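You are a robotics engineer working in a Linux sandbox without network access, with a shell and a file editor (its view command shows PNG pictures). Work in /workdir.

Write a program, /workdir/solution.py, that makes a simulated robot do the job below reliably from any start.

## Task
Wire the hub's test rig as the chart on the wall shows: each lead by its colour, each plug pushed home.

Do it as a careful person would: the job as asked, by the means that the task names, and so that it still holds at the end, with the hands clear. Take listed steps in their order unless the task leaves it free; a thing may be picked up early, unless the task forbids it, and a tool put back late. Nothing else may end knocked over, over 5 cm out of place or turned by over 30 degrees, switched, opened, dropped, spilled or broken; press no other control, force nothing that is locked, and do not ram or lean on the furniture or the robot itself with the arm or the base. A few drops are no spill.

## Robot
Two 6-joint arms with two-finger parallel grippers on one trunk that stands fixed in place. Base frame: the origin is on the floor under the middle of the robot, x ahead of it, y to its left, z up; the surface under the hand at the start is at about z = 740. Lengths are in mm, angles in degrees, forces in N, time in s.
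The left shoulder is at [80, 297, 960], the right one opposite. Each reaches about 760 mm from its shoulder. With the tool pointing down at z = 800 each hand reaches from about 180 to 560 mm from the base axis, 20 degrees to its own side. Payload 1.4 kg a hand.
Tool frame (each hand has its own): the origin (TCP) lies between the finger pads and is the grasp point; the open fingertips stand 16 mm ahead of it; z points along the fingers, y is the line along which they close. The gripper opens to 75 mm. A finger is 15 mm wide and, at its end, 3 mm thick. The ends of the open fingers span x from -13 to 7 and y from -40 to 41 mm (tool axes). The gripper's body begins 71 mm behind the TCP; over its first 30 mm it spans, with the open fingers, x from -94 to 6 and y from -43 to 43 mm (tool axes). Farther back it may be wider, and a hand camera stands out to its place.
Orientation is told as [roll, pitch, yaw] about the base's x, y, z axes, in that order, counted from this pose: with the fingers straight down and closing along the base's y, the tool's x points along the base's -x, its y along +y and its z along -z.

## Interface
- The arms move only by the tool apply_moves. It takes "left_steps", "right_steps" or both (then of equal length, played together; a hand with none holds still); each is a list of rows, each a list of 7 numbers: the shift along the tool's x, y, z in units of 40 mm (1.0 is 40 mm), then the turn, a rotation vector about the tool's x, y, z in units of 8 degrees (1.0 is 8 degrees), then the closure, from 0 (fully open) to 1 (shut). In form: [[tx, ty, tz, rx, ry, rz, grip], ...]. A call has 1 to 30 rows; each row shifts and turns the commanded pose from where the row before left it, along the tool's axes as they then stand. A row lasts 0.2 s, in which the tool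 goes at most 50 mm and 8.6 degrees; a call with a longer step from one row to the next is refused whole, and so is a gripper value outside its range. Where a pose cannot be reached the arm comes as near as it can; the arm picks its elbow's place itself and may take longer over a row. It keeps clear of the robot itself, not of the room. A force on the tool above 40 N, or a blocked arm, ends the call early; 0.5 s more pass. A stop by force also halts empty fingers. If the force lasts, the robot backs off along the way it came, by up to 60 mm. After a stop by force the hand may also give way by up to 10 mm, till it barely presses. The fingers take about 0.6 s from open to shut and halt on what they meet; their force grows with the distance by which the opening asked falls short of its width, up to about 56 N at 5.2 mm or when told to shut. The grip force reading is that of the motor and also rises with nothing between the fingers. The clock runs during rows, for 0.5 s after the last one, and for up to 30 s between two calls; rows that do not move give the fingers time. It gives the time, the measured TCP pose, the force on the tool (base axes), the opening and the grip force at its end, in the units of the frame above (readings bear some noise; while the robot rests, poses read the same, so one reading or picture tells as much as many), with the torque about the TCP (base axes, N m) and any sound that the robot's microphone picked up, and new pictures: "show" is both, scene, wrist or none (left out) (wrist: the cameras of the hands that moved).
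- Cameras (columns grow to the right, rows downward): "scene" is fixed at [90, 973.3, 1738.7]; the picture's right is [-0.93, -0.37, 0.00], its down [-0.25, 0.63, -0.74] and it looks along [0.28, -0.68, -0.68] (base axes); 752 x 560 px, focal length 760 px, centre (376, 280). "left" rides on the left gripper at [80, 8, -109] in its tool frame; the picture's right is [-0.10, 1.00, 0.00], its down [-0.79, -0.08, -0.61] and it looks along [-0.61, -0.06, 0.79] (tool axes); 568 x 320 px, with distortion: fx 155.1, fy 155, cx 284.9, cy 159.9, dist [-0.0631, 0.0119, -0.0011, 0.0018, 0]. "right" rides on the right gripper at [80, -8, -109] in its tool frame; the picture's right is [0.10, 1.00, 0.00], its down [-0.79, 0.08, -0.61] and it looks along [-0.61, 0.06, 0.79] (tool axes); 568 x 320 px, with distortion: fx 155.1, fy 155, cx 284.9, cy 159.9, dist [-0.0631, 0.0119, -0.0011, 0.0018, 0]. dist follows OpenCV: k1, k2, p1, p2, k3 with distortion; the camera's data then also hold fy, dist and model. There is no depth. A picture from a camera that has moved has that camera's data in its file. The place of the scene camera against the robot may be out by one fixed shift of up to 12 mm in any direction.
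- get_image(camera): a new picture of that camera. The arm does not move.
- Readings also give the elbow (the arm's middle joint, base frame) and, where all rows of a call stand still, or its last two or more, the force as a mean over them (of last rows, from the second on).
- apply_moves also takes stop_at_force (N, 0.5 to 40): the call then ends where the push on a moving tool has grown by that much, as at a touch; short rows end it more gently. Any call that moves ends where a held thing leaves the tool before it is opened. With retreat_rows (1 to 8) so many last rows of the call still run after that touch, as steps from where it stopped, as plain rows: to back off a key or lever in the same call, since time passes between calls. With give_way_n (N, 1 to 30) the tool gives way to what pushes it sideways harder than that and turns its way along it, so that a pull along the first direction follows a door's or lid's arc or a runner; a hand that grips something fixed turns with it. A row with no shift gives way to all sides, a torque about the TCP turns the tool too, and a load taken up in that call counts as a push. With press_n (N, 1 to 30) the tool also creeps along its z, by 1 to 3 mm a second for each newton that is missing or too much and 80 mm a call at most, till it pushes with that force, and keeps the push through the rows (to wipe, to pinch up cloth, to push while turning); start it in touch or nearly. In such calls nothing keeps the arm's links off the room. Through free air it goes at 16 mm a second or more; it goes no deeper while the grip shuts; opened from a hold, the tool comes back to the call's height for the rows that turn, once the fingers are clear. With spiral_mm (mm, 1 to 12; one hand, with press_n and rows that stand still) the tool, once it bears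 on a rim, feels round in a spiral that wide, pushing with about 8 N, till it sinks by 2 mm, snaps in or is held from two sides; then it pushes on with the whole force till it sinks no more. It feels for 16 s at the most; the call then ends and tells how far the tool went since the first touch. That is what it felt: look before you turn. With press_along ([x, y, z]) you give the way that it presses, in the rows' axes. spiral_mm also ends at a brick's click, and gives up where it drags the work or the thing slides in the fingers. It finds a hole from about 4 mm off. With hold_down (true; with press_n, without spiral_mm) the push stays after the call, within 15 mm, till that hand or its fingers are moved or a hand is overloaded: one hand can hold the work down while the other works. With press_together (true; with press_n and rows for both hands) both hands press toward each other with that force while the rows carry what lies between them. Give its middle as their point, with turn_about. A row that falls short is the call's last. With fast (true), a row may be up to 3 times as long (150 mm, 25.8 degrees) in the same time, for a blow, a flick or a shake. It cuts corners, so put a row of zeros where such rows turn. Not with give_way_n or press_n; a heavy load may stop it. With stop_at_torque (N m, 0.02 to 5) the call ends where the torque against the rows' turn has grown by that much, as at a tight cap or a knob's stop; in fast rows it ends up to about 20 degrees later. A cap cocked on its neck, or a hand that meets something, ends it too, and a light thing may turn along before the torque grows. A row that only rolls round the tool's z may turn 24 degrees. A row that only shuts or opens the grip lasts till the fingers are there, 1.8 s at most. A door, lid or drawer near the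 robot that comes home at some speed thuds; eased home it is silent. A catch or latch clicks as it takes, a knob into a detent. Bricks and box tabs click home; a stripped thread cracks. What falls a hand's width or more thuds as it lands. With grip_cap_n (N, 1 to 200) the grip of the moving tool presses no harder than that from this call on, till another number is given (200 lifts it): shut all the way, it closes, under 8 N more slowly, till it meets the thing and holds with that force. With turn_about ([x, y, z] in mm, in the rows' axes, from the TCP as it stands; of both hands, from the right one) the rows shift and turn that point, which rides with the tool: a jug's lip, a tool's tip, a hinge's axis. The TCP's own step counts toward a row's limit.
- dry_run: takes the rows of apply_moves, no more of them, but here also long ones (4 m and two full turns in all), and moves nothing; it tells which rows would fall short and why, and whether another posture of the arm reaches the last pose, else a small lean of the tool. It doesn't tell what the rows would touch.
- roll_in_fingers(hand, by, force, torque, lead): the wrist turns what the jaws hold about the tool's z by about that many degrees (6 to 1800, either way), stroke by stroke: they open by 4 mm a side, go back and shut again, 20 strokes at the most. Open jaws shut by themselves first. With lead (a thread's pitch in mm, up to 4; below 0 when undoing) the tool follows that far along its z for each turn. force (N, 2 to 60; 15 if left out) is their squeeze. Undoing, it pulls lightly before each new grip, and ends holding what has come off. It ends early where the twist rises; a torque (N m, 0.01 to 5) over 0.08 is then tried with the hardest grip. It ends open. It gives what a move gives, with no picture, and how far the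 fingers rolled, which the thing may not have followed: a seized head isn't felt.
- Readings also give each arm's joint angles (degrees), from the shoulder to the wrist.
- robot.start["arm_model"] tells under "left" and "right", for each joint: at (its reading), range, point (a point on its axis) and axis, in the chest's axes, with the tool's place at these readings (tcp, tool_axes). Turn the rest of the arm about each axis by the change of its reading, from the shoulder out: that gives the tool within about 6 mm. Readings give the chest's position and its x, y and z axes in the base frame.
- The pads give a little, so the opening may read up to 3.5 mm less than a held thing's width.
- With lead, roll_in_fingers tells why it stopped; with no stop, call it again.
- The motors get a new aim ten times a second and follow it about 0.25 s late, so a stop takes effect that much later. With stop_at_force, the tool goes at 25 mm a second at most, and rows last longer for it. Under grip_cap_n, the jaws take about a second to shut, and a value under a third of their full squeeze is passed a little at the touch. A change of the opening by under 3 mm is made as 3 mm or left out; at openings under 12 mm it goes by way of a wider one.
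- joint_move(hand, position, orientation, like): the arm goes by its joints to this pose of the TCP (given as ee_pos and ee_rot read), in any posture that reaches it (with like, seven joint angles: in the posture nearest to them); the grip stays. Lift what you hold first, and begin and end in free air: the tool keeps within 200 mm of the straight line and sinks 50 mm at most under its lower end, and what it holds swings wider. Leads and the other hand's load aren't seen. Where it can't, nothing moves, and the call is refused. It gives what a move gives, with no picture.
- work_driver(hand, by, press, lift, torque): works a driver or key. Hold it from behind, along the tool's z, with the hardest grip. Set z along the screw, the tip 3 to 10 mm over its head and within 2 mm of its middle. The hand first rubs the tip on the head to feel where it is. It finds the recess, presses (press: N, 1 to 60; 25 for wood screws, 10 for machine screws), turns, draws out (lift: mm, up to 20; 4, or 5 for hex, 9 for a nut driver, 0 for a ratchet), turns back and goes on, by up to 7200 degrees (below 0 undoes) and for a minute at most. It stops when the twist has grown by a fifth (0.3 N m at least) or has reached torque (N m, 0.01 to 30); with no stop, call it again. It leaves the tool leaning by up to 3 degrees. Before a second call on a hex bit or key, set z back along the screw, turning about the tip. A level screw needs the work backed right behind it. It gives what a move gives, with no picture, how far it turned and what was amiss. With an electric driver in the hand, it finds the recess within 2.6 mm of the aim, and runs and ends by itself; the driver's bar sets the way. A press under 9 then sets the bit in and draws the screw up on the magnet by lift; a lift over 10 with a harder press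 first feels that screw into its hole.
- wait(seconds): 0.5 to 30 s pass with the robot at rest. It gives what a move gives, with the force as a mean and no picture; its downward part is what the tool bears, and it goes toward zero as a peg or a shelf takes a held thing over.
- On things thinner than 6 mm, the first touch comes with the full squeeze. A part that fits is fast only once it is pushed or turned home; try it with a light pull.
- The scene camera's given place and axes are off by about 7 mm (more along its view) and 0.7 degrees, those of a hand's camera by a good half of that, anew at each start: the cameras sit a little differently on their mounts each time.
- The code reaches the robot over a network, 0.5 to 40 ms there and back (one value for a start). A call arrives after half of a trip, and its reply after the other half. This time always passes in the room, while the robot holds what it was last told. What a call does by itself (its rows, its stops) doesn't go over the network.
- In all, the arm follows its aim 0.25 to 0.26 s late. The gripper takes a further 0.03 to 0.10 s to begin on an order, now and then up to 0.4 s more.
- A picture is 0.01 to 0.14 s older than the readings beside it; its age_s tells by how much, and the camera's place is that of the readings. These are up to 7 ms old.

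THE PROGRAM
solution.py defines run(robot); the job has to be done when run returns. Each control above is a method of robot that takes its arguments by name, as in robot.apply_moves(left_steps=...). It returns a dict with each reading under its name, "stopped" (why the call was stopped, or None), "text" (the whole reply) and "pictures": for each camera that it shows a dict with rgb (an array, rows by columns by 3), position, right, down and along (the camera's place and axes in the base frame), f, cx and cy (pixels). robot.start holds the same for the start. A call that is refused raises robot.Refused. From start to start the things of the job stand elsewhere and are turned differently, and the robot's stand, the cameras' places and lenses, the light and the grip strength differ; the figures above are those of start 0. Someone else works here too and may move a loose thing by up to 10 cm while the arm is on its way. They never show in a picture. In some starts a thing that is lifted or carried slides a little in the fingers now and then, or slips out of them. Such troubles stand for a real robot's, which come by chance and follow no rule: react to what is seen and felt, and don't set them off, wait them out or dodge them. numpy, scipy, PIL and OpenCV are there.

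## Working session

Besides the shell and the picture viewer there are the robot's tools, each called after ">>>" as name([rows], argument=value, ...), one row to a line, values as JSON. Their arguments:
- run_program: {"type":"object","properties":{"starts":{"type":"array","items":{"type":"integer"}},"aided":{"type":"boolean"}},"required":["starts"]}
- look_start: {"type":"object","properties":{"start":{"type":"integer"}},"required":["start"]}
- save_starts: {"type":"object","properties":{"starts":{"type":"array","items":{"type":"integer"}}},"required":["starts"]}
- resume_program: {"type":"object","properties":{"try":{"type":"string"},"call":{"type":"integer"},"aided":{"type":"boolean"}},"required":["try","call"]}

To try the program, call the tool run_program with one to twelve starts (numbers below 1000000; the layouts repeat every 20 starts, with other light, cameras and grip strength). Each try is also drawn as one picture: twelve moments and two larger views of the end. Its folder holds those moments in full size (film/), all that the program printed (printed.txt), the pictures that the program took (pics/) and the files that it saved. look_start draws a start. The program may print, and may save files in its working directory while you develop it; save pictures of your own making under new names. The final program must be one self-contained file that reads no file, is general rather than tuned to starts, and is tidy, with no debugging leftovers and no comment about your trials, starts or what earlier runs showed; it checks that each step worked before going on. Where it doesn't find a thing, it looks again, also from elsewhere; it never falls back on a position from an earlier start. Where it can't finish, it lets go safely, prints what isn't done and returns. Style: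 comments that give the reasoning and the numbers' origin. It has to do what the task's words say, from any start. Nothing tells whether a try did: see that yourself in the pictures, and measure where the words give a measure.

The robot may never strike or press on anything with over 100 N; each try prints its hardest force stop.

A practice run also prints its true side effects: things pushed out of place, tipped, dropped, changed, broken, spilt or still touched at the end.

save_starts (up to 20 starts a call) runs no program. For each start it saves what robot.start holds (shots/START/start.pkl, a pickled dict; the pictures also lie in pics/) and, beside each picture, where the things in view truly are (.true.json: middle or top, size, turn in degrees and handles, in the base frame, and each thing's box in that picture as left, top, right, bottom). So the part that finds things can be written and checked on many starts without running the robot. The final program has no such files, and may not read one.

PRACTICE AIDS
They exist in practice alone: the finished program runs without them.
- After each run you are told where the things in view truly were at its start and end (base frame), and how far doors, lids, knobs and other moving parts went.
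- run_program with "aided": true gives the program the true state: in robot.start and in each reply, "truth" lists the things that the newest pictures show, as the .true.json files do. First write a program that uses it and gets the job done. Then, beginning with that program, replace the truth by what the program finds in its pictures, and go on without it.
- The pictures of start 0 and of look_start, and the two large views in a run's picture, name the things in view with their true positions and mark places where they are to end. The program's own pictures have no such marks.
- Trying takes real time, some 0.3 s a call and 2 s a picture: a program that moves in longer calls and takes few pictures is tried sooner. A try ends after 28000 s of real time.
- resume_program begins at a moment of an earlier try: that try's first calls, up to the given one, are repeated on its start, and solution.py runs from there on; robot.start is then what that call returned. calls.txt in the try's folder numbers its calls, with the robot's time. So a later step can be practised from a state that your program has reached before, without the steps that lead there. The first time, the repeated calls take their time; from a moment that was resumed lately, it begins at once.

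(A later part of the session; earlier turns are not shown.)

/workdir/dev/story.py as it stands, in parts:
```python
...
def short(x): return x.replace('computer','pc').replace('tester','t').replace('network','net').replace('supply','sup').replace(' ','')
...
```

>>> run_program(starts=[0,2,6,7,9,11,13,16,8,17,18,19], aided=true)

```text
start 0: the program ran to its end; ended at 788 s after 715 calls; force stops 0; side effects: none; picture: runs/020_start0/film.png
truly, at the start (base frame, mm): black test lead middle [289.0, 411.0, 743.0]; black round plug middle [388.0, 429.0, 745.0], turned -90.0 degrees; black round plug middle [377.0, 388.0, 745.0], turned -89.0 degrees; orange test lead middle [282.0, 359.0, 744.0]; orange network plug middle [377.0, 343.0, 746.0], turned -110.0 degrees; orange network plug middle [363.0, 305.0, 746.0], turned -113.0 degrees; grey test lead middle [278.0, 231.0, 742.0]; grey wide plug middle [388.0, 227.0, 744.0], turned -103.0 degrees; grey narrow plug middle [378.0, 188.0, 743.0], turned -103.0 degrees; white test lead middle [353.0, 138.0, 742.0]; white round plug middle [448.0, 129.0, 745.0], turned -107.0 degrees; white round plug middle [437.0, 91.0, 745.0], turned -107.0 degrees; green test lead middle [252.0, 79.0, 742.0]; green wide plug middle [362.0, 73.0, 744.0], turned -103.0 degrees; green narrow plug middle [352.0, 35.0, 743.0], turned -103.0 degrees; red test lead middle [314.0, -99.0, 743.0]
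truly, at the end (base frame, mm): black test lead middle [396.0, 288.0, 776.0]; black round plug middle [478.0, 341.0, 788.0], turned 89.0 degrees; black round plug middle [478.0, 241.0, 788.0], turned 90.0 degrees; orange test lead middle [388.0, 409.0, 766.0]; orange network plug middle [480.0, 437.0, 788.0], turned -90.0 degrees; orange network plug middle [479.0, 377.0, 788.0], turned -91.0 degrees; grey test lead middle [385.0, 202.0, 762.0]; grey wide plug middle [477.0, 305.0, 787.0], turned -90.0 degrees; grey narrow plug middle [476.0, 105.0, 788.0], turned -90.0 degrees; white test lead middle [387.0, 169.0, 769.0]; white round plug middle [478.0, 201.0, 788.0], turned -90.0 degrees; white round plug middle [478.0, 135.0, 788.0], turned -90.0 degrees; green test lead middle [377.0, -23.0, 764.0]; green wide plug middle [477.0, 45.0, 788.0], turned -90.0 degrees; green narrow plug middle [476.0, -96.0, 788.0], turned -90.0 degrees; red test lead middle [394.0, -45.0, 764.0]

start 2: the program ran to its end; ended at 857 s after 704 calls; force stops 0; side effects: none; picture: runs/020_start2/film.png
truly, at the start (base frame, mm): black test lead middle [264.0, 164.0, 742.0]; black round plug middle [342.0, 221.0, 745.0], turned -66.0 degrees; black round plug middle [358.0, 185.0, 745.0], turned -66.0 degrees; orange test lead middle [363.0, 92.0, 742.0]; orange network plug middle [446.0, 144.0, 746.0], turned -70.0 degrees; orange network plug middle [460.0, 106.0, 746.0], turned -70.0 degrees; grey test lead middle [306.0, 20.0, 743.0]; grey wide plug middle [414.0, 41.0, 744.0], turned -89.0 degrees; grey narrow plug middle [413.0, 1.0, 744.0], turned -90.0 degrees; white test lead middle [384.0, 5.0, 742.0]; white round plug middle [480.0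, 7.0, 745.0], turned -101.0 degrees; white round plug middle [473.0, -32.0, 745.0], turned -101.0 degrees; green test lead middle [359.0, -171.0, 742.0]; green wide plug middle [462.0, -125.0, 744.0], turned -75.0 degrees; green narrow plug middle [466.0, -166.0, 743.0], turned -74.0 degrees; red test lead middle [306.0, -232.0, 742.0]
truly, at the end (base frame, mm): black test lead middle [439.0, 90.0, 769.0]; black round plug middle [528.0, 141.0, 788.0], turned -90.0 degrees; black round plug middle [528.0, 41.0, 788.0], turned -90.0 degrees; orange test lead middle [437.0, 207.0, 769.0]; orange network plug middle [529.0, 237.0, 788.0], turned -90.0 degrees; orange network plug middle [529.0, 177.0, 788.0], turned -90.0 degrees; grey test lead middle [434.0, 5.0, 766.0]; grey wide plug middle [527.0, 105.0, 788.0], turned -90.0 degrees; grey narrow plug middle [526.0, -95.0, 788.0], turned -90.0 degrees; white test lead middle [441.0, -20.0, 775.0]; white round plug middle [528.0, 1.0, 788.0], turned 90.0 degrees; white round plug middle [528.0, -65.0, 787.0], turned -88.0 degrees; green test lead middle [426.0, -226.0, 766.0]; green wide plug middle [528.0, -155.0, 788.0], turned -90.0 degrees; green narrow plug middle [526.0, -296.0, 788.0], turned -90.0 degrees; red test lead middle [443.0, -247.0, 764.0]

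start 6: the program ran to its end; ended at 669 s after 607 calls; force stops 0; side effects: none; picture: runs/020_start6/film.png
truly, at the start (base frame, mm): black test lead middle [354.0, 292.0, 742.0]; black round plug middle [449.0, 305.0, 745.0], turned -95.0 degrees; black round plug middle [446.0, 265.0, 745.0], turned -95.0 degrees; orange test lead middle [329.0, 177.0, 742.0]; orange network plug middle [427.0, 183.0, 746.0], turned -99.0 degrees; orange network plug middle [421.0, 143.0, 746.0], turned -99.0 degrees; grey test lead middle [308.0, 78.0, 743.0]; grey wide plug middle [419.0, 97.0, 744.0], turned -93.0 degrees; grey narrow plug middle [412.0, 66.0, 744.0], turned -83.0 degrees; white test lead middle [390.0, 62.0, 742.0]; white round plug middle [488.0, 69.0, 745.0], turned -100.0 degrees; white round plug middle [479.0, 30.0, 745.0], turned -96.0 degrees; green test lead middle [327.0, -155.0, 742.0]; green wide plug middle [415.0, -87.0, 744.0], turned -62.0 degrees; green narrow plug middle [431.0, -123.0, 743.0], turned -66.0 degrees; red test lead middle [386.0, -206.0, 742.0]
truly, at the end (base frame, mm): black test lead middle [440.0, 146.0, 766.0]; black round plug middle [528.0, 191.0, 787.0], turned -91.0 degrees; black round plug middle [528.0, 91.0, 788.0], turned -90.0 degrees; orange test lead middle [436.0, 252.0, 773.0]; orange network plug middle [529.0, 287.0, 788.0], turned -90.0 degrees; orange network plug middle [529.0, 227.0, 788.0], turned -90.0 degrees; grey test lead middle [436.0, 61.0, 768.0]; grey wide plug middle [527.0, 155.0, 788.0], turned -90.0 degrees; grey narrow plug middle [526.0, -45.0, 788.0], turned -90.0 degrees; white test lead middle [443.0, 21.0, 771.0]; white round plug middle [528.0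, 51.0, 788.0], turned 89.0 degrees; white round plug middle [528.0, -14.0, 788.0], turned 87.0 degrees; green test lead middle [426.0, -177.0, 766.0]; green wide plug middle [528.0, -105.0, 788.0], turned -90.0 degrees; green narrow plug middle [526.0, -246.0, 788.0], turned -90.0 degrees; red test lead middle [443.0, -198.0, 766.0]

start 7: the program ran to its end; ended at 978 s after 854 calls; force stops 1, the hardest at 59 N; side effects: none; picture: runs/020_start7/film.png
truly, at the start (base frame, mm): black test lead middle [291.0, 172.0, 743.0]; black round plug middle [364.0, 233.0, 745.0], turned -62.0 degrees; black round plug middle [384.0, 199.0, 745.0], turned -62.0 degrees; orange test lead middle [287.0, 135.0, 743.0]; orange network plug middle [388.0, 132.0, 746.0], turned -98.0 degrees; orange network plug middle [370.0, 95.0, 746.0], turned -101.0 degrees; grey test lead middle [318.0, 0.0, 745.0]; grey wide plug middle [417.0, 43.0, 744.0], turned -81.0 degrees; grey narrow plug middle [429.0, 5.0, 744.0], turned -80.0 degrees; white test lead middle [327.0, -18.0, 743.0]; white round plug middle [417.0, -45.0, 745.0], turned -119.0 degrees; white round plug middle [403.0, -79.0, 745.0], turned -116.0 degrees; green test lead middle [315.0, -133.0, 742.0]; green wide plug middle [425.0, -125.0, 744.0], turned -97.0 degrees; green narrow plug middle [419.0, -165.0, 743.0], turned -97.0 degrees; red test lead middle [390.0, -209.0, 742.0]
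truly, at the end (base frame, mm): black test lead middle [448.0, 82.0, 778.0]; black round plug middle [528.0, 41.0, 788.0], turned -91.0 degrees; black round plug middle [528.0, 141.0, 788.0], turned -90.0 degrees; orange test lead middle [439.0, 206.0, 765.0]; orange network plug middle [529.0, 237.0, 788.0], turned -91.0 degrees; orange network plug middle [529.0, 177.0, 788.0], turned -90.0 degrees; grey test lead middle [446.0, 14.0, 766.0]; grey wide plug middle [527.0, 105.0, 788.0], turned -90.0 degrees; grey narrow plug middle [526.0, -95.0, 788.0], turned -90.0 degrees; white test lead middle [444.0, -22.0, 769.0]; white round plug middle [528.0, -65.0, 788.0], turned -89.0 degrees; white round plug middle [528.0, 1.0, 788.0], turned -89.0 degrees; green test lead middle [426.0, -225.0, 765.0]; green wide plug middle [528.0, -155.0, 788.0], turned -90.0 degrees; green narrow plug middle [526.0, -296.0, 788.0], turned -90.0 degrees; red test lead middle [443.0, -246.0, 765.0]

start 9: the program ran to its end; ended at 1088 s after 979 calls; force stops 0; side effects: none; picture: runs/020_start9/film.png
truly, at the start (base frame, mm): black test lead middle [360.0, 204.0, 742.0]; black round plug middle [423.0, 276.0, 745.0], turned -54.0 degrees; black round plug middle [447.0, 243.0, 745.0], turned -54.0 degrees; orange test lead middle [318.0, 98.0, 743.0]; orange network plug middle [399.0, 153.0, 746.0], turned -69.0 degrees; orange network plug middle [414.0, 117.0, 746.0], turned -67.0 degrees; grey test lead middle [344.0, 70.0, 743.0]; grey wide plug middle [455.0, 79.0, 744.0], turned -91.0 degrees; grey narrow plug middle [447.0, 40.0, 743.0], turned -94.0 degrees; white test lead middle [330.0, -46.0, 744.0]; white round plug middle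 [419.0, -8.0, 745.0], turned -75.0 degrees; white round plug middle [425.0, -50.0, 746.0], turned -87.0 degrees; green test lead middle [381.0, -77.0, 742.0]; green wide plug middle [491.0, -95.0, 744.0], turned -110.0 degrees; green narrow plug middle [475.0, -132.0, 743.0], turned -110.0 degrees; red test lead middle [347.0, -205.0, 742.0]
truly, at the end (base frame, mm): black test lead middle [403.0, 183.0, 751.0]; black round plug middle [438.0, 157.0, 753.0], turned -91.0 degrees; black round plug middle [527.0, 190.0, 787.0], turned -87.0 degrees; orange test lead middle [450.0, 220.0, 754.0]; orange network plug middle [520.0, 282.0, 746.0], turned -134.0 degrees; orange network plug middle [483.0, 241.0, 751.0], turned -92.0 degrees; grey test lead middle [438.0, 58.0, 762.0]; grey wide plug middle [527.0, 154.0, 787.0], turned -88.0 degrees; grey narrow plug middle [526.0, -45.0, 788.0], turned -90.0 degrees; white test lead middle [436.0, 20.0, 772.0]; white round plug middle [528.0, 51.0, 788.0], turned -90.0 degrees; white round plug middle [528.0, -15.0, 788.0], turned -91.0 degrees; green test lead middle [426.0, -176.0, 766.0]; green wide plug middle [527.0, -105.0, 788.0], turned -90.0 degrees; green narrow plug middle [526.0, -246.0, 788.0], turned -90.0 degrees; red test lead middle [443.0, -196.0, 766.0]
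Not done: the orange lead is not in network LAN.
Not done: the orange lead is not in computer LAN.
Not done: the black lead is not in supply 12 V.

start 11: the program ran to its end; ended at 1047 s after 887 calls; force stops 0; side effects: none; picture: runs/020_start11/film.png
truly, at the start (base frame, mm): black test lead middle [293.0, 185.0, 744.0]; black round plug middle [360.0, 253.0, 745.0], turned 141.0 degrees; black round plug middle [367.0, 235.0, 746.0], turned 117.0 degrees; orange test lead middle [271.0, 156.0, 743.0]; orange network plug middle [357.0, 184.0, 746.0], turned -89.0 degrees; orange network plug middle [373.0, 156.0, 746.0], turned -84.0 degrees; grey test lead middle [297.0, 80.0, 742.0]; grey wide plug middle [404.0, 106.0, 744.0], turned -87.0 degrees; grey narrow plug middle [405.0, 66.0, 743.0], turned -87.0 degrees; white test lead middle [322.0, 9.0, 742.0]; white round plug middle [418.0, 9.0, 745.0], turned -102.0 degrees; white round plug middle [409.0, -30.0, 745.0], turned -102.0 degrees; green test lead middle [250.0, -135.0, 743.0]; green wide plug middle [344.0, -77.0, 744.0], turned -69.0 degrees; green narrow plug middle [357.0, -114.0, 743.0], turned -69.0 degrees; red test lead middle [261.0, -150.0, 744.0]
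truly, at the end (base frame, mm): black test lead middle [304.0, 73.0, 750.0]; black round plug middle [320.0, 157.0, 746.0], turned 176.0 degrees; black round plug middle [376.0, 139.0, 747.0], turned 138.0 degrees; orange test lead middle [286.0, 42.0, 746.0]; orange network plug middle [330.0, 130.0, 746.0], turned -25.0 degrees; orange network plug middle [340.0, 117.0, 746.0], turned -25.0 degrees; grey test lead middle [385.0, 57.0, 764.0]; grey wide plug middle [478.0, 155.0, 788.0], turned -90.0 degrees; grey narrow plug middle [476.0, -45.0, 787.0], turned -90.0 degrees; white test lead middle [371.0, 20.0, 754.0]; white round plug middle [477.0, 52.0, 787.0], turned -93.0 degrees; white round plug middle [417.0, -87.0, 745.0], turned -140.0 degrees; green test lead middle [376.0, -179.0, 766.0]; green wide plug middle [477.0, -105.0, 788.0], turned -90.0 degrees; green narrow plug middle [476.0, -246.0, 788.0], turned -90.0 degrees; red test lead middle [392.0, -191.0, 763.0]
The right arm goes on from its measured pose: it found no way there; nothing moved

start 13: the program ran to its end; ended at 851 s after 761 calls; force stops 0; side effects: none; picture: runs/020_start13/film.png
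truly, at the start (base frame, mm): black test lead middle [311.0, 242.0, 746.0]; black round plug middle [346.0, 325.0, 745.0], turned 160.0 degrees; black round plug middle [386.0, 300.0, 745.0], turned 125.0 degrees; orange test lead middle [339.0, 246.0, 753.0]; orange network plug middle [432.0, 252.0, 747.0], turned -102.0 degrees; orange network plug middle [432.0, 217.0, 747.0], turned -25.0 degrees; grey test lead middle [313.0, 176.0, 743.0]; grey wide plug middle [420.0, 151.0, 744.0], turned -113.0 degrees; grey narrow plug middle [405.0, 115.0, 743.0], turned -114.0 degrees; white test lead middle [300.0, 22.0, 742.0]; white round plug middle [394.0, 40.0, 745.0], turned -91.0 degrees; white round plug middle [393.0, 0.0, 745.0], turned -91.0 degrees; green test lead middle [381.0, -99.0, 742.0]; green wide plug middle [469.0, -32.0, 744.0], turned -61.0 degrees; green narrow plug middle [486.0, -68.0, 743.0], turned -64.0 degrees; red test lead middle [379.0, -135.0, 743.0]
truly, at the end (base frame, mm): black test lead middle [453.0, 175.0, 772.0]; black round plug middle [528.0, 241.0, 788.0], turned 90.0 degrees; black round plug middle [528.0, 141.0, 788.0], turned 90.0 degrees; orange test lead middle [458.0, 282.0, 765.0]; orange network plug middle [529.0, 337.0, 788.0], turned 90.0 degrees; orange network plug middle [529.0, 277.0, 788.0], turned 91.0 degrees; grey test lead middle [458.0, 113.0, 773.0]; grey wide plug middle [527.0, 205.0, 788.0], turned 90.0 degrees; grey narrow plug middle [526.0, 5.0, 788.0], turned 90.0 degrees; white test lead middle [437.0, 70.0, 769.0]; white round plug middle [528.0, 101.0, 788.0], turned -90.0 degrees; white round plug middle [528.0, 35.0, 788.0], turned -90.0 degrees; green test lead middle [426.0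, -126.0, 766.0]; green wide plug middle [528.0, -55.0, 788.0], turned -90.0 degrees; green narrow plug middle [526.0, -196.0, 788.0], turned -90.0 degrees; red test lead middle [443.0, -147.0, 763.0]

start 16: the program ran to its end; ended at 749 s after 653 calls; force stops 0; side effects: none; picture: runs/020_start16/film.png
truly, at the start (base frame, mm): black test lead middle [256.0, 178.0, 742.0]; black round plug middle [349.0, 200.0, 745.0], turned -89.0 degrees; black round plug middle [350.0, 160.0, 745.0], turned -89.0 degrees; orange test lead middle [248.0, 51.0, 742.0]; orange network plug middle [345.0, 63.0, 746.0], turned -95.0 degrees; orange network plug middle [342.0, 24.0, 746.0], turned -95.0 degrees; grey test lead middle [316.0, -27.0, 743.0]; grey wide plug middle [413.0, 25.0, 744.0], turned -69.0 degrees; grey narrow plug middle [412.0, 16.0, 752.0], turned -55.0 degrees; white test lead middle [387.0, -49.0, 743.0]; white round plug middle [486.0, -68.0, 745.0], turned -106.0 degrees; white round plug middle [461.0, -100.0, 745.0], turned -111.0 degrees; green test lead middle [301.0, -130.0, 742.0]; green wide plug middle [411.0, -132.0, 744.0], turned -102.0 degrees; green narrow plug middle [402.0, -171.0, 743.0], turned -102.0 degrees; red test lead middle [298.0, -292.0, 742.0]
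truly, at the end (base frame, mm): black test lead middle [439.0, 91.0, 768.0]; black round plug middle [528.0, 141.0, 788.0], turned -90.0 degrees; black round plug middle [528.0, 41.0, 788.0], turned -90.0 degrees; orange test lead middle [437.0, 207.0, 769.0]; orange network plug middle [530.0, 237.0, 788.0], turned -90.0 degrees; orange network plug middle [529.0, 177.0, 788.0], turned -90.0 degrees; grey test lead middle [434.0, 4.0, 764.0]; grey wide plug middle [528.0, 105.0, 788.0], turned -90.0 degrees; grey narrow plug middle [526.0, -95.0, 788.0], turned -90.0 degrees; white test lead middle [437.0, -32.0, 773.0]; white round plug middle [528.0, -65.0, 788.0], turned 91.0 degrees; white round plug middle [528.0, 1.0, 788.0], turned 90.0 degrees; green test lead middle [426.0, -227.0, 765.0]; green wide plug middle [527.0, -155.0, 787.0], turned -90.0 degrees; green narrow plug middle [526.0, -296.0, 788.0], turned -90.0 degrees; red test lead middle [443.0, -246.0, 765.0]

start 8: the program ran to its end; ended at 955 s after 832 calls; force stops 0; side effects: none; picture: runs/020_start8/film.png
truly, at the start (base frame, mm): black test lead middle [357.0, 243.0, 742.0]; black round plug middle [452.0, 262.0, 745.0], turned -90.0 degrees; black round plug middle [449.0, 222.0, 745.0], turned -90.0 degrees; orange test lead middle [258.0, 224.0, 744.0]; orange network plug middle [354.0, 212.0, 748.0], turned -110.0 degrees; orange network plug middle [345.0, 184.0, 746.0], turned -101.0 degrees; grey test lead middle [337.0, 134.0, 742.0]; grey wide plug middle [447.0, 144.0, 744.0], turned -96.0 degrees; grey narrow plug middle [441.0, 104.0, 743.0], turned -96.0 degrees; white test lead middle [347.0, 21.0, 742.0]; white round plug middle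 [443.0, 28.0, 745.0], turned -98.0 degrees; white round plug middle [438.0, -12.0, 745.0], turned -98.0 degrees; green test lead middle [290.0, -67.0, 742.0]; green wide plug middle [400.0, -57.0, 744.0], turned -95.0 degrees; green narrow plug middle [395.0, -97.0, 743.0], turned -95.0 degrees; red test lead middle [252.0, -211.0, 745.0]
truly, at the end (base frame, mm): black test lead middle [389.0, 191.0, 768.0]; black round plug middle [478.0, 241.0, 788.0], turned -90.0 degrees; black round plug middle [478.0, 141.0, 788.0], turned -90.0 degrees; orange test lead middle [387.0, 307.0, 769.0]; orange network plug middle [479.0, 337.0, 788.0], turned -90.0 degrees; orange network plug middle [479.0, 277.0, 788.0], turned -90.0 degrees; grey test lead middle [384.0, 105.0, 764.0]; grey wide plug middle [477.0, 205.0, 787.0], turned -90.0 degrees; grey narrow plug middle [476.0, 5.0, 788.0], turned -90.0 degrees; white test lead middle [387.0, 69.0, 769.0]; white round plug middle [478.0, 101.0, 788.0], turned -90.0 degrees; white round plug middle [478.0, 35.0, 788.0], turned -90.0 degrees; green test lead middle [376.0, -126.0, 765.0]; green wide plug middle [477.0, -55.0, 788.0], turned -89.0 degrees; green narrow plug middle [476.0, -196.0, 788.0], turned -90.0 degrees; red test lead middle [395.0, -147.0, 763.0]

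start 17: the program ran to its end; ended at 803 s after 748 calls; force stops 2, the hardest at 40 N; side effects: none; picture: runs/020_start17/film.png
truly, at the start (base frame, mm): black test lead middle [291.0, 236.0, 742.0]; black round plug middle [385.0, 255.0, 745.0], turned -91.0 degrees; black round plug middle [384.0, 215.0, 745.0], turned -91.0 degrees; orange test lead middle [332.0, 163.0, 742.0]; orange network plug middle [435.0, 179.0, 746.0], turned -88.0 degrees; orange network plug middle [418.0, 131.0, 746.0], turned -92.0 degrees; grey test lead middle [327.0, 98.0, 742.0]; grey wide plug middle [437.0, 94.0, 744.0], turned -101.0 degrees; grey narrow plug middle [428.0, 55.0, 743.0], turned -106.0 degrees; white test lead middle [398.0, 28.0, 742.0]; white round plug middle [490.0, -3.0, 745.0], turned -122.0 degrees; white round plug middle [469.0, -37.0, 745.0], turned -121.0 degrees; green test lead middle [313.0, -117.0, 742.0]; green wide plug middle [419.0, -87.0, 744.0], turned -84.0 degrees; green narrow plug middle [422.0, -127.0, 743.0], turned -84.0 degrees; red test lead middle [405.0, -155.0, 742.0]
truly, at the end (base frame, mm): black test lead middle [439.0, 140.0, 769.0]; black round plug middle [528.0, 191.0, 788.0], turned -91.0 degrees; black round plug middle [528.0, 91.0, 789.0], turned -90.0 degrees; orange test lead middle [437.0, 257.0, 768.0]; orange network plug middle [529.0, 287.0, 788.0], turned -90.0 degrees; orange network plug middle [529.0, 227.0, 788.0], turned -91.0 degrees; grey test lead middle [435.0, 57.0, 764.0]; grey wide plug middle [527.0, 155.0, 788.0], turned -90.0 degrees; grey narrow plug middle [526.0, -45.0, 787.0], turned -90.0 degrees; white test lead middle [437.0, 23.0, 769.0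]; white round plug middle [528.0, 52.0, 788.0], turned -92.0 degrees; white round plug middle [527.0, -14.0, 788.0], turned -94.0 degrees; green test lead middle [426.0, -177.0, 766.0]; green wide plug middle [528.0, -105.0, 788.0], turned -90.0 degrees; green narrow plug middle [526.0, -246.0, 788.0], turned -90.0 degrees; red test lead middle [451.0, -202.0, 765.0]

start 18: the program ran to its end; ended at 1068 s after 923 calls; force stops 2, the hardest at 41 N; side effects: none; picture: runs/020_start18/film.png
truly, at the start (base frame, mm): black test lead middle [358.0, 403.0, 742.0]; black round plug middle [447.0, 439.0, 745.0], turned -80.0 degrees; black round plug middle [454.0, 400.0, 745.0], turned -80.0 degrees; orange test lead middle [358.0, 266.0, 742.0]; orange network plug middle [437.0, 323.0, 746.0], turned -66.0 degrees; orange network plug middle [453.0, 287.0, 746.0], turned -66.0 degrees; grey test lead middle [288.0, 177.0, 742.0]; grey wide plug middle [389.0, 223.0, 744.0], turned -76.0 degrees; grey narrow plug middle [397.0, 184.0, 743.0], turned -76.0 degrees; white test lead middle [394.0, 102.0, 743.0]; white round plug middle [469.0, 162.0, 745.0], turned -63.0 degrees; white round plug middle [488.0, 126.0, 745.0], turned -64.0 degrees; green test lead middle [326.0, 105.0, 746.0]; green wide plug middle [430.0, 68.0, 745.0], turned -117.0 degrees; green narrow plug middle [405.0, 28.0, 743.0], turned -125.0 degrees; red test lead middle [345.0, -105.0, 742.0]
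truly, at the end (base frame, mm): black test lead middle [362.0, 260.0, 760.0]; black round plug middle [193.0, 267.0, 742.0], turned -93.0 degrees; black round plug middle [528.0, 241.0, 788.0], turned 90.0 degrees; orange test lead middle [436.0, 394.0, 782.0]; orange network plug middle [529.0, 437.0, 788.0], turned -90.0 degrees; orange network plug middle [530.0, 377.0, 788.0], turned -90.0 degrees; grey test lead middle [435.0, 207.0, 764.0]; grey wide plug middle [528.0, 305.0, 788.0], turned -90.0 degrees; grey narrow plug middle [526.0, 105.0, 788.0], turned -90.0 degrees; white test lead middle [456.0, 126.0, 783.0]; white round plug middle [528.0, 201.0, 787.0], turned -90.0 degrees; white round plug middle [528.0, 135.0, 788.0], turned -89.0 degrees; green test lead middle [439.0, 3.0, 767.0]; green wide plug middle [527.0, 45.0, 788.0], turned -90.0 degrees; green narrow plug middle [526.0, -96.0, 788.0], turned -90.0 degrees; red test lead middle [443.0, -46.0, 765.0]
Not done: the black lead is not in computer 12 V.

start 19: the program ran to its end; ended at 766 s after 703 calls; force stops 0; side effects: none; picture: runs/020_start19/film.png
truly, at the start (base frame, mm): black test lead middle [404.0, 271.0, 743.0]; black round plug middle [483.0, 326.0, 745.0], turned -67.0 degrees; black round plug middle [499.0, 289.0, 745.0], turned -66.0 degrees; orange test lead middle [369.0, 249.0, 743.0]; orange network plug middle [465.0, 231.0, 746.0], turned -115.0 degrees; orange network plug middle [449.0, 194.0, 746.0], turned -110.0 degrees; grey test lead middle [279.0, 67.0, 742.0]; grey wide plug middle [370.0, 129.0, 744.0], turned -66.0 degrees; grey narrow plug middle [385.0, 92.0, 743.0], turned -66.0 degrees; white test lead middle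 [410.0, 90.0, 742.0]; white round plug middle [495.0, 130.0, 745.0], turned -111.0 degrees; white round plug middle [481.0, 93.0, 745.0], turned -111.0 degrees; green test lead middle [304.0, -97.0, 742.0]; green wide plug middle [392.0, -31.0, 744.0], turned -63.0 degrees; green narrow plug middle [409.0, -67.0, 743.0], turned -64.0 degrees; red test lead middle [373.0, -80.0, 744.0]
truly, at the end (base frame, mm): black test lead middle [440.0, 197.0, 767.0]; black round plug middle [528.0, 241.0, 788.0], turned -90.0 degrees; black round plug middle [528.0, 141.0, 788.0], turned -90.0 degrees; orange test lead middle [437.0, 295.0, 772.0]; orange network plug middle [529.0, 337.0, 788.0], turned -90.0 degrees; orange network plug middle [530.0, 277.0, 788.0], turned -90.0 degrees; grey test lead middle [435.0, 107.0, 763.0]; grey wide plug middle [528.0, 205.0, 788.0], turned -90.0 degrees; grey narrow plug middle [526.0, 5.0, 787.0], turned -91.0 degrees; white test lead middle [452.0, 34.0, 771.0]; white round plug middle [528.0, 101.0, 788.0], turned -90.0 degrees; white round plug middle [528.0, 36.0, 788.0], turned -93.0 degrees; green test lead middle [426.0, -126.0, 766.0]; green wide plug middle [528.0, -55.0, 788.0], turned -90.0 degrees; green narrow plug middle [526.0, -196.0, 788.0], turned -90.0 degrees; red test lead middle [443.0, -141.0, 764.0]
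```

```bash
cd /workdir; rm -rf old/src020; cp -r src old/src020; cat dev/story.py; tail -5 runs/020_start13/out.txt; ls runs/020_start13
```

```text
import sys,re
# story.py batch start... : one line for each step
def short(x): return x.replace('computer','pc').replace('tester','t').replace('network','net').replace('supply','sup').replace(' ','')
for s in sys.argv[2:]:
    print('==',s); line=''
    for l in open(f'/workdir/runs/{sys.argv[1]}_start{s}/out.txt'):
        w=l.split()
        if len(w)<2: continue
        n,t=w[0],w[1]; r=l.split(None,2)[2].strip() if len(w)>2 else ''
        nums=lambda x: ','.join(str(round(float(a))) for a in x.split())
        if t=='SIGHT':
            if line: print(line)
            m=re.match(r'(.*?) \(\(\[(.*?)\]',r); k=r.split('truth')[0].count('['); line=f"{n} {short(m[1])}{'/'*(k-1)} ({nums(m[2])})"
        elif t=='GRASP':
            m=re.findall(r'-?[\d.]+',r); line+=f" {r[0].upper()}"+('' if (m[0],m[1])==('-13.20','40.00') and 'False' in r else f"[{float(m[0]):.0f}/{float(m[1]):.0f}{'r' if 'True' in r else ''}]")+(f" c{float(m[2]):.1f}" if float(m[2])>.5 else '')
        elif t=='shut': line+=' HIGH' if 'False' in r else f" g{float(w[3]):.1f}"+(f'h{float(w[4]):.0f}' if float(w[4])>2 else '')
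        elif t=='ROOM': line+=f" ROOM:{w[2]}{float(w[3]):.0f}"
        elif t=='touch': line+=' t'
        elif t=='probe': line+='p'
        elif t=='push': line+='P'+('!' if 'snap' in r else '')
        elif t=='DONE': line+=f" DONE@{float(w[-1]):.0f}"
        elif t=='FAILED': line+=f" FAIL(g{float(w[-1]):.1f})"
        elif t=='ASIDE': line+=f" >({nums(re.search(r'\[(.*?)\]',r)[1])})"+('' if w[-2]=='True' else '^')+('' if w[-1]=='True' else '?')
        elif t=='halt': line+=f" <{n} {r[r.find("hand)")+6:][:22]}>" if 'reach' not in r else f' <{n} reach>'
        elif t=='NO': line+=' NOGRASP'
        elif t=='NOT': line+=f' | {n} NOTFOUND {w[3]}'
        elif t=='AGAIN': line+=f' | {n} AGAIN {r}'
        elif t=='INSPECT':
            m=re.match(r'(.*?) \[(.*?)\] \[(.*?)\]',r); e=sorted(map(float,m[2].split()))[-2:]
            if e and sum(e)/len(e)>.72: line+=f' | {n} GONE {m[1]}'
        elif t=='CAP' or 'Traceback' in l: line+=' '+t
    print(line)
760 INSPECT hub 5 V [-0.08 -0.13] [-1.49 -0.28  0.69  1.29 -2.36 -0.91] ((round (528.00 101.00 788.00) 0.00 91) (round (528.00 35.00 788.00) 0.00 90))
760 INSPECT supply 5 V [-0.11 -0.28 -0.17] [-3.55 -0.08  0.61  0.25 -3.59  0.17] ((round (528.00 101.00 788.00) 0.00 91) (round (528.00 35.00 788.00) 0.00 90))
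760 INSPECT computer 12 V [-0.19 -0.18 -0.19] [ 2.14 -0.    0.97 -0.57  1.16  0.82] ((round (528.00 241.00 788.00) 180.00 90) (round (528.00 141.00 788.00) 180.00 89))
760 INSPECT supply 12 V [0.46 0.48] [ 0.35 -0.09  0.23 -0.28  1.35  0.02] ((round (528.00 241.00 788.00) 180.00 90) (round (528.00 141.00 788.00) 180.00 89))
760 END 16 845.70
calls.txt
film
film.png
notes.pkl
out.txt
pics
printed.txt
solution.py
```

View /workdir/runs/020_start13/film.png

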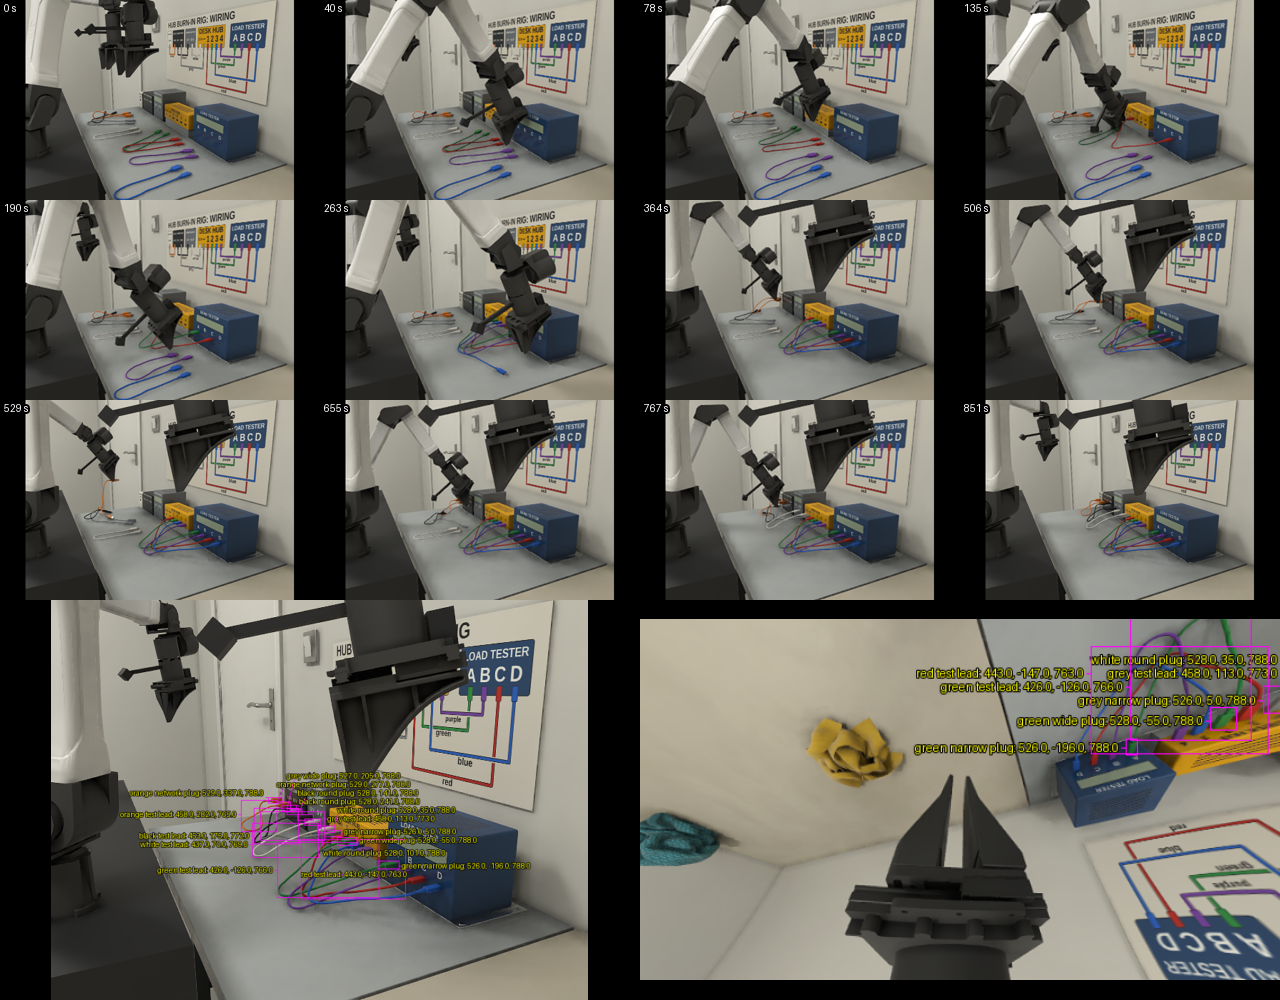

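```bash
cd /workdir && python3 - <<'EOF'
p='dev/story.py'; s=open(p).read()
s=s.replace("""+(f" c{float(m[2]):.1f}" if float(m[2])>.5 else '')""","""+(f" c{float(m[2]):.1f}" if float(m[2])>.5 else '')+('~' if 'askew' in r else '')""")
s=s.replace("        elif t=='NO':","        elif t=='PULL': line+=f'\\n{n} PULL {short(r)}'\n        elif t=='END': line+=f' END {r}'\n        elif t=='withdraw': line+=f' w{w[2]}'\n        elif t=='NO':")
open(p,'w').write(s)
EOF
python3 dev/story.py 020 13 9 11 18
```

```text
== 13
38 hub4/ (-48,-566,-12) ROOM:red38 R[-13/25] c0.9 g14.9 >(-113,-573,-12)
51 tA/ (-43,-398,26) ROOM:red4 R[-13/25] c1.1 g14.9 >(-50,-306,29)
64 tA/ (-41,-398,31) ROOM:red44 R[-13/25] c0.9 g11.3 >(-50,-342,31)
77 hub1/ (-37,-467,-7) R g14.9 tpP! DONE@98
100 tC (-44,-508,-29) R g11.3 tpP! DONE@124
123 tA/ (-50,-340,31) R g11.0 tpP! DONE@153
150 hub2 (-61,-314,51) R g14.6 tpP! DONE@176
174 hub4/ (-106,-569,-6) R g14.9 tpP! DONE@208
199 tB (-81,-606,-46) R g11.3 tpP! DONE@231
219 hub3/ (-134,-638,8) R g14.9 tpP! DONE@257
242 tD (-138,-673,-76) R g11.3 tp tpP! DONE@289
270 sup12V/ (-144,-30,36) ROOM:orange27 L[-13/25] c0.9 g8.6 >(-169,-58,35)
283 netLAN/ (-98,-86,-3) L g11.0 >(-65,-16,-3)
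296 netLAN/ (-63,-12,23) L g12.7 tpP! DONE@348
318 pcLAN (-70,-117,-77) L c0.8 g13.2 t tp t tpPP <363  the arm was blocked; >P <366  the arm was blocked; >P FAIL(g13.0) w6 >(-65,-60,0)^
376 pcLAN (-52,-74,-29) L g13.0 tp tpPP <411  the arm was blocked; >P <414  the arm was blocked; >P FAIL(g13.0) w6 >(-80,-60,0)^
424 pcLAN (-65,-78,-31) L g13.0 tpPP <449  the arm was blocked; >P <452  the arm was blocked; >P FAIL(g13.0) w6 w11 >(-80,-48,0)^
465 PULL netLANTrue13.00 w6 tpP! DONE@541
498 pcLAN (-184,-121,-81)
502 pc12V/ (-151,-14,16) ROOM:orange14 L[-13/25r] c2.2 g2.2
524 pc12V (-150,-13,11) ROOM:orange36 L[-80/25] c1.3~ g1.2 >(-188,-58,9)
537 pcLAN (-138,-153,-60) L g12.7 tpP! DONE@617
563 hubHOST/ (-132,-236,-40) L g5.8 >(-80,-306,-20)
576 pcUSB/ (-70,-224,13) L g14.9 tpP! DONE@658
599 hubHOST (-90,-299,-75) L g11.3 tpP! DONE@683
621 sup5V/ (-133,-297,-2) L g8.6 tpP! DONE@710
647 hub5V (-139,-352,-75) L g8.6 tpP! DONE@734
676 pc12V (-98,-71,57) L c1.0~ g8.4 t FAIL(g8.4) w6 >(-65,-108,0)^
700 sup12V/ (-57,-101,19) L g8.4 tpP! DONE@793
723 pc12V (-105,-69,85) L~ g8.6 tpP! DONE@825 END 16 845.70
== 9
38 hub4/ (-95,-542,12) ROOM:red24 R[-13/25] c1.1 g14.9 >(-127,-556,12)
51 tA/ (-52,-424,-20) ROOM:red26 R[-13/25] c0.9 g14.9 >(-50,-303,-19)
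68 tA/ (-52,-424,-20) ROOM:red50 R[-13/25] c0.9 g11.2 >(-64,-361,-20)
81 hub1/ (-72,-470,1) R g14.9 tpP! DONE@99
104 tC (-71,-514,-39) R g11.2 tpP! DONE@122
124 tA/ (-65,-362,-20) R g11.2 tp tpP! DONE@157
155 hub2 (-63,-279,62) R g14.9 tp tpPPP! DONE@198
193 hub4/ (-126,-555,10) R g14.9 tpP! DONE@223
214 tB (-89,-589,-41) R g11.2 tp tpP! DONE@256
246 hub3/ (-136,-629,15) R g14.9 tpP! DONE@283
272 PULL hub3True14.90 w6 tp t t tp tpP! DONE@342
339 tD (-217,-520,-87) R[-13/25r] c1.3 g11.2 >(-170,-590,-55)
352 tD (-174,-592,-73) R g11.2 t tpP! DONE@393
380 pc12V/ (-106,-4,36) ROOM:orange27 L[-13/25] c0.9 g8.4 >(-50,-99,35)
393 pc12V/ (-49,-103,21)
397 netLAN/ (-127,-146,13)
401 pc12V/ (-107,-3,45) ROOM:orange59 L[-13/25] c0.9 g8.4 >(-85,-73,35)
414 netLAN/ (-126,-146,22) L c0.6 HIGH
424 netLAN/ (-126,-146,22) L c1.5 g12.7 tpP! DONE@471
446 pcLAN (-94,-175,-34) L g13.0 t tpPP <474  the arm was blocked; >P! DONE@509
482 sup5V/ (-99,-330,-11)
486 hubHOST/ (-110,-230,-67) R[-13/10] c1.1 HIGH
498 hubHOST/ (-110,-230,-67) R[-44/-5] c1.4 <502 reach> <505 reach> HIGH
514 hubHOST/ (-110,-230,-67) R[-56/-5] c1.5 <518 reach> g0.9 >(-65,-300,-20)
531 pcUSB/ (-77,-223,-83) L~ g14.9 tpP! DONE@624
558 PULL pcUSBTrue14.90 w6 tpP! DONE@653
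602 hubHOST (-172,-136,12) R[-56/10] c1.9 g0.0 >(-80,-206,12)
638 hubHOST (-92,-52,-7) L c2.0 g0.0
660 hubHOST (-173,-137,-6) R[-116/25r] c1.4 g1.9 >(-187,-123,-6)
676 hubHOST (-193,-143,-25) R[-92/25r] c1.4 g1.2 >(-230,-109,-25)
693 hubHOST (-249,-130,-60) L g11.2 t t t tpP! DONE@847
750 sup5V/ (-140,-328,170) L[-13/25r] c1.3~ g0.0
762 sup5V/ (-97,-320,-13) L g8.4 tpP! DONE@895
796 hub5V (-107,-355,-63) L g8.4 tpP! DONE@922
831 pc12V (-58,-106,15) L g8.4 tpP! DONE@956
857 sup12V (-62,-31,27) L[-116/25] c1.5~ g0.9 >(-150,-94,32)
872 sup12V (-138,-63,75) L g8.7 t t t t t t t FAIL(g8.7) w6 >(-95,-124,0)^ | 978 GONE network LAN | 978 GONE computer LAN END 13 1084.10
== 11
38 hub4/ (-52,-551,2) ROOM:red11 R[-13/25] c0.9 g11.0 >(-50,-647,2)
51 hub4/ (-52,-551,3) ROOM:red42 R[-13/25] c1.0 g14.7 >(-50,-614,3)
64 tC/ (-125,-496,-16) R[-13/25] c1.1 g11.0 >(-65,-566,-16)
81 hub1/ (-79,-460,-13) R g14.7 t tpP! DONE@106
114 tC (-68,-567,-48) R g11.0 tpP! DONE@131
140 tA/ (-151,-499,-108) R[-104/25r] c2.2~ HIGH
152 tA/ (-112,-400,75) R c1.5 HIGH
164 tA/ (-112,-399,79) R c3.7 HIGH
178 tA/ (-112,-399,81) R[-164/25] c1.8 g0.0 >(-128,-558,81)
193 hub2/ (-146,-538,83) R HIGH
203 hub2/ (-146,-538,83) R c1.2 g14.7 <210 reach> tpP! DONE@259
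229 tA (-102,-562,-52) R[-128/25] c1.5 g0.3 >(-151,-555,-52)
248 tA (-184,-528,-85) R[-13/25r] c0.9 g11.0 >(-170,-521,-55)
261 tA (-168,-526,-73) R[-13/25] c1.0 g11.2 >(-95,-593,-20)
274 tA (-102,-602,-58) R g11.0 t tp tpP! DONE@356
313 hub4/ (-46,-617,-4) R g14.6 tpP! DONE@381
335 tB (-54,-650,-46) R g11.0 tpP! DONE@410
361 hub3/ (-76,-675,-14) R g14.7 t tpP! DONE@438
388 tD (-101,-681,-69) R g11.2 tpP! DONE@465
411 pc12V/ (-123,-23,53) ROOM:orange16 L[-13/25] c1.5 g8.3 >(-57,-117,25)
430 pc12V/ (-130,-30,78) ROOM:orange31 L[-13/25] c1.0 g8.6 >(-113,-65,35)
447 netLAN/ (-111,-105,27)
455 pc12V/ (-118,-55,67) ROOM:orange8 L[-13/25] c1.1 g8.6 >(-99,-69,35)
468 netLAN/ (-111,-104,26)
476 pc12V/ (-102,-60,56)
480 netLAN/ (-111,-104,27) L c1.5 HIGH
492 netLAN/ (-110,-104,27) L[-80/-5] c1.9 g2.2 >(-130,-102,27)
507 netLAN/ (-129,-103,23) L[-56/-5] c1.7 HIGH
519 netLAN/ (-129,-105,26) L c1.4 HIGH
531 netLAN/ (-125,-106,29) L[-44/10] c2.0~ HIGH
543 netLAN/ (-124,-107,28) L[-80/-5] c2.0~ g2.2 >(-132,-124,29)
564 pcLAN (-218,-160,43) L[-152/10r] c2.4 g2.2 >(-212,-179,43)
579 pcLAN/ (-213,-183,46) L[-13/-5] c2.1~ g2.9h3
603 pcLAN (-145,-119,65) L[-92/25] c2.1~ g2.2 >(-159,-136,71)
626 pcLAN/ (-216,-196,44) L[-152/10r] c2.7~ g2.6 >(-212,-214,46)
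655 pcLAN (-209,-219,44) L[-13/-5] c1.9~ g0.6h3
681 pcLAN/ (-238,-265,-130) L[-56/10r] c2.3 HIGH
705 pcLAN/ (-242,-274,-125) L[-44/-5r] c1.9 HIGH
729 pcLAN (-241,-277,-123) L[-152/25r] c2.9 HIGH
741 sup5V/ (-59,-281,-13) ROOM:grey13 L[-13/25] c0.9 g8.3 >(-78,-369,-12)
754 sup5V/ (-59,-280,-3) ROOM:grey51 L[-13/25] c0.9 g8.3 >(-57,-343,-3)
767 hubHOST/ (-75,-211,17) R g11.0 tp t tpP! DONE@946
812 pcUSB (-78,-178,14) L g14.7 tpP! DONE@977
837 sup5V/ (-59,-344,-16) L g8.2 tpP! DONE@1001PPP | 886 AGAIN supply 5 V True 8.50 END 11 1041.60
== 18
38 hub1/ (-95,-474,22) L g14.8 tpP! DONE@60
63 tC (-65,-519,-1) R g11.2 tpP! DONE@87
86 tA/ (-124,-416,-35) R g11.3 t tpP! DONE@131
123 hub2 (-104,-380,54) L c1.0 g14.8 tpPPP! DONE@168
166 hub4 (-106,-493,-7) R c2.5 HIGH
200 tB (-175,-616,-30) R g11.2 t tpP! DONE@269
248 hub4 (-124,-467,57) R[-80/25] c1.4 g1.2 >(-162,-525,57)
263 hub4 (-170,-506,84) R c1.1 g15.0h2 t FAIL(g14.8) w6 >(-95,-368,0)^
287 hub4 (-95,-358,31) R g14.7 tp tp t t tp t tp FAIL(g14.7) w6 >(-65,-464,0)^
374 hub4 (-64,-460,4) R c0.7 g15.0 tpP! DONE@431
397 hub3/ (-104,-662,-18) R g14.8 tpP! DONE@457
420 tD (-125,-692,-73) R g11.2 tpP! DONE@485
445 pc12V/ (-81,4,10) ROOM:orange36 L[-13/25] c0.9 g8.6 >(-50,-119,10)
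462 pc12V/ (-83,7,35) ROOM:orange70 L[-13/25] c0.9 g8.6 >(-78,-70,35)
475 netLAN/ (-94,-109,25) L g12.7 tpP! DONE@546
500 pcLAN (-70,-154,-34) L g13.1 tpP! DONE@569
532 hubHOST (-129,-250,14) L g11.3 tpP! DONE@605
576 pcUSB (-142,-389,5) L c0.6~ g1.7
608 pcUSB (-137,-191,75) L g14.8 t tpP! DONE@705
640 sup5V/ (-191,-406,102) L[-13/25r] c1.1~ g8.7h2 >(-110,-337,55)
655 sup5V/ (-112,-346,65) L~ g8.6h2 >(-80,-336,20)
670 sup5V/ (-94,-332,59) L~ g8.6 t tpPPP <701  the force on the tool>P! DONE@799
719 hub5V (-85,-336,82) L[-13/25r] c0.9~ g8.6 >(-125,-314,55)
734 hub5V (-113,-317,77) L[-13/25r] c1.1~ g8.8h3 >(-95,-326,55)
749 hub5V (-93,-327,64) L g8.3 tpP! DONE@889
772 sup12V/ (-71,-107,-41) L g8.6 tpP! DONE@915 | 823 NOTFOUND black
829 PULL sup12VTrue8.60 w6 tpP! DONE@983 | 891 NOTFOUND blackP <918  the force on the tool>PP | 922 AGAIN supply 5 V True 8.60 END 15 1063.10
```

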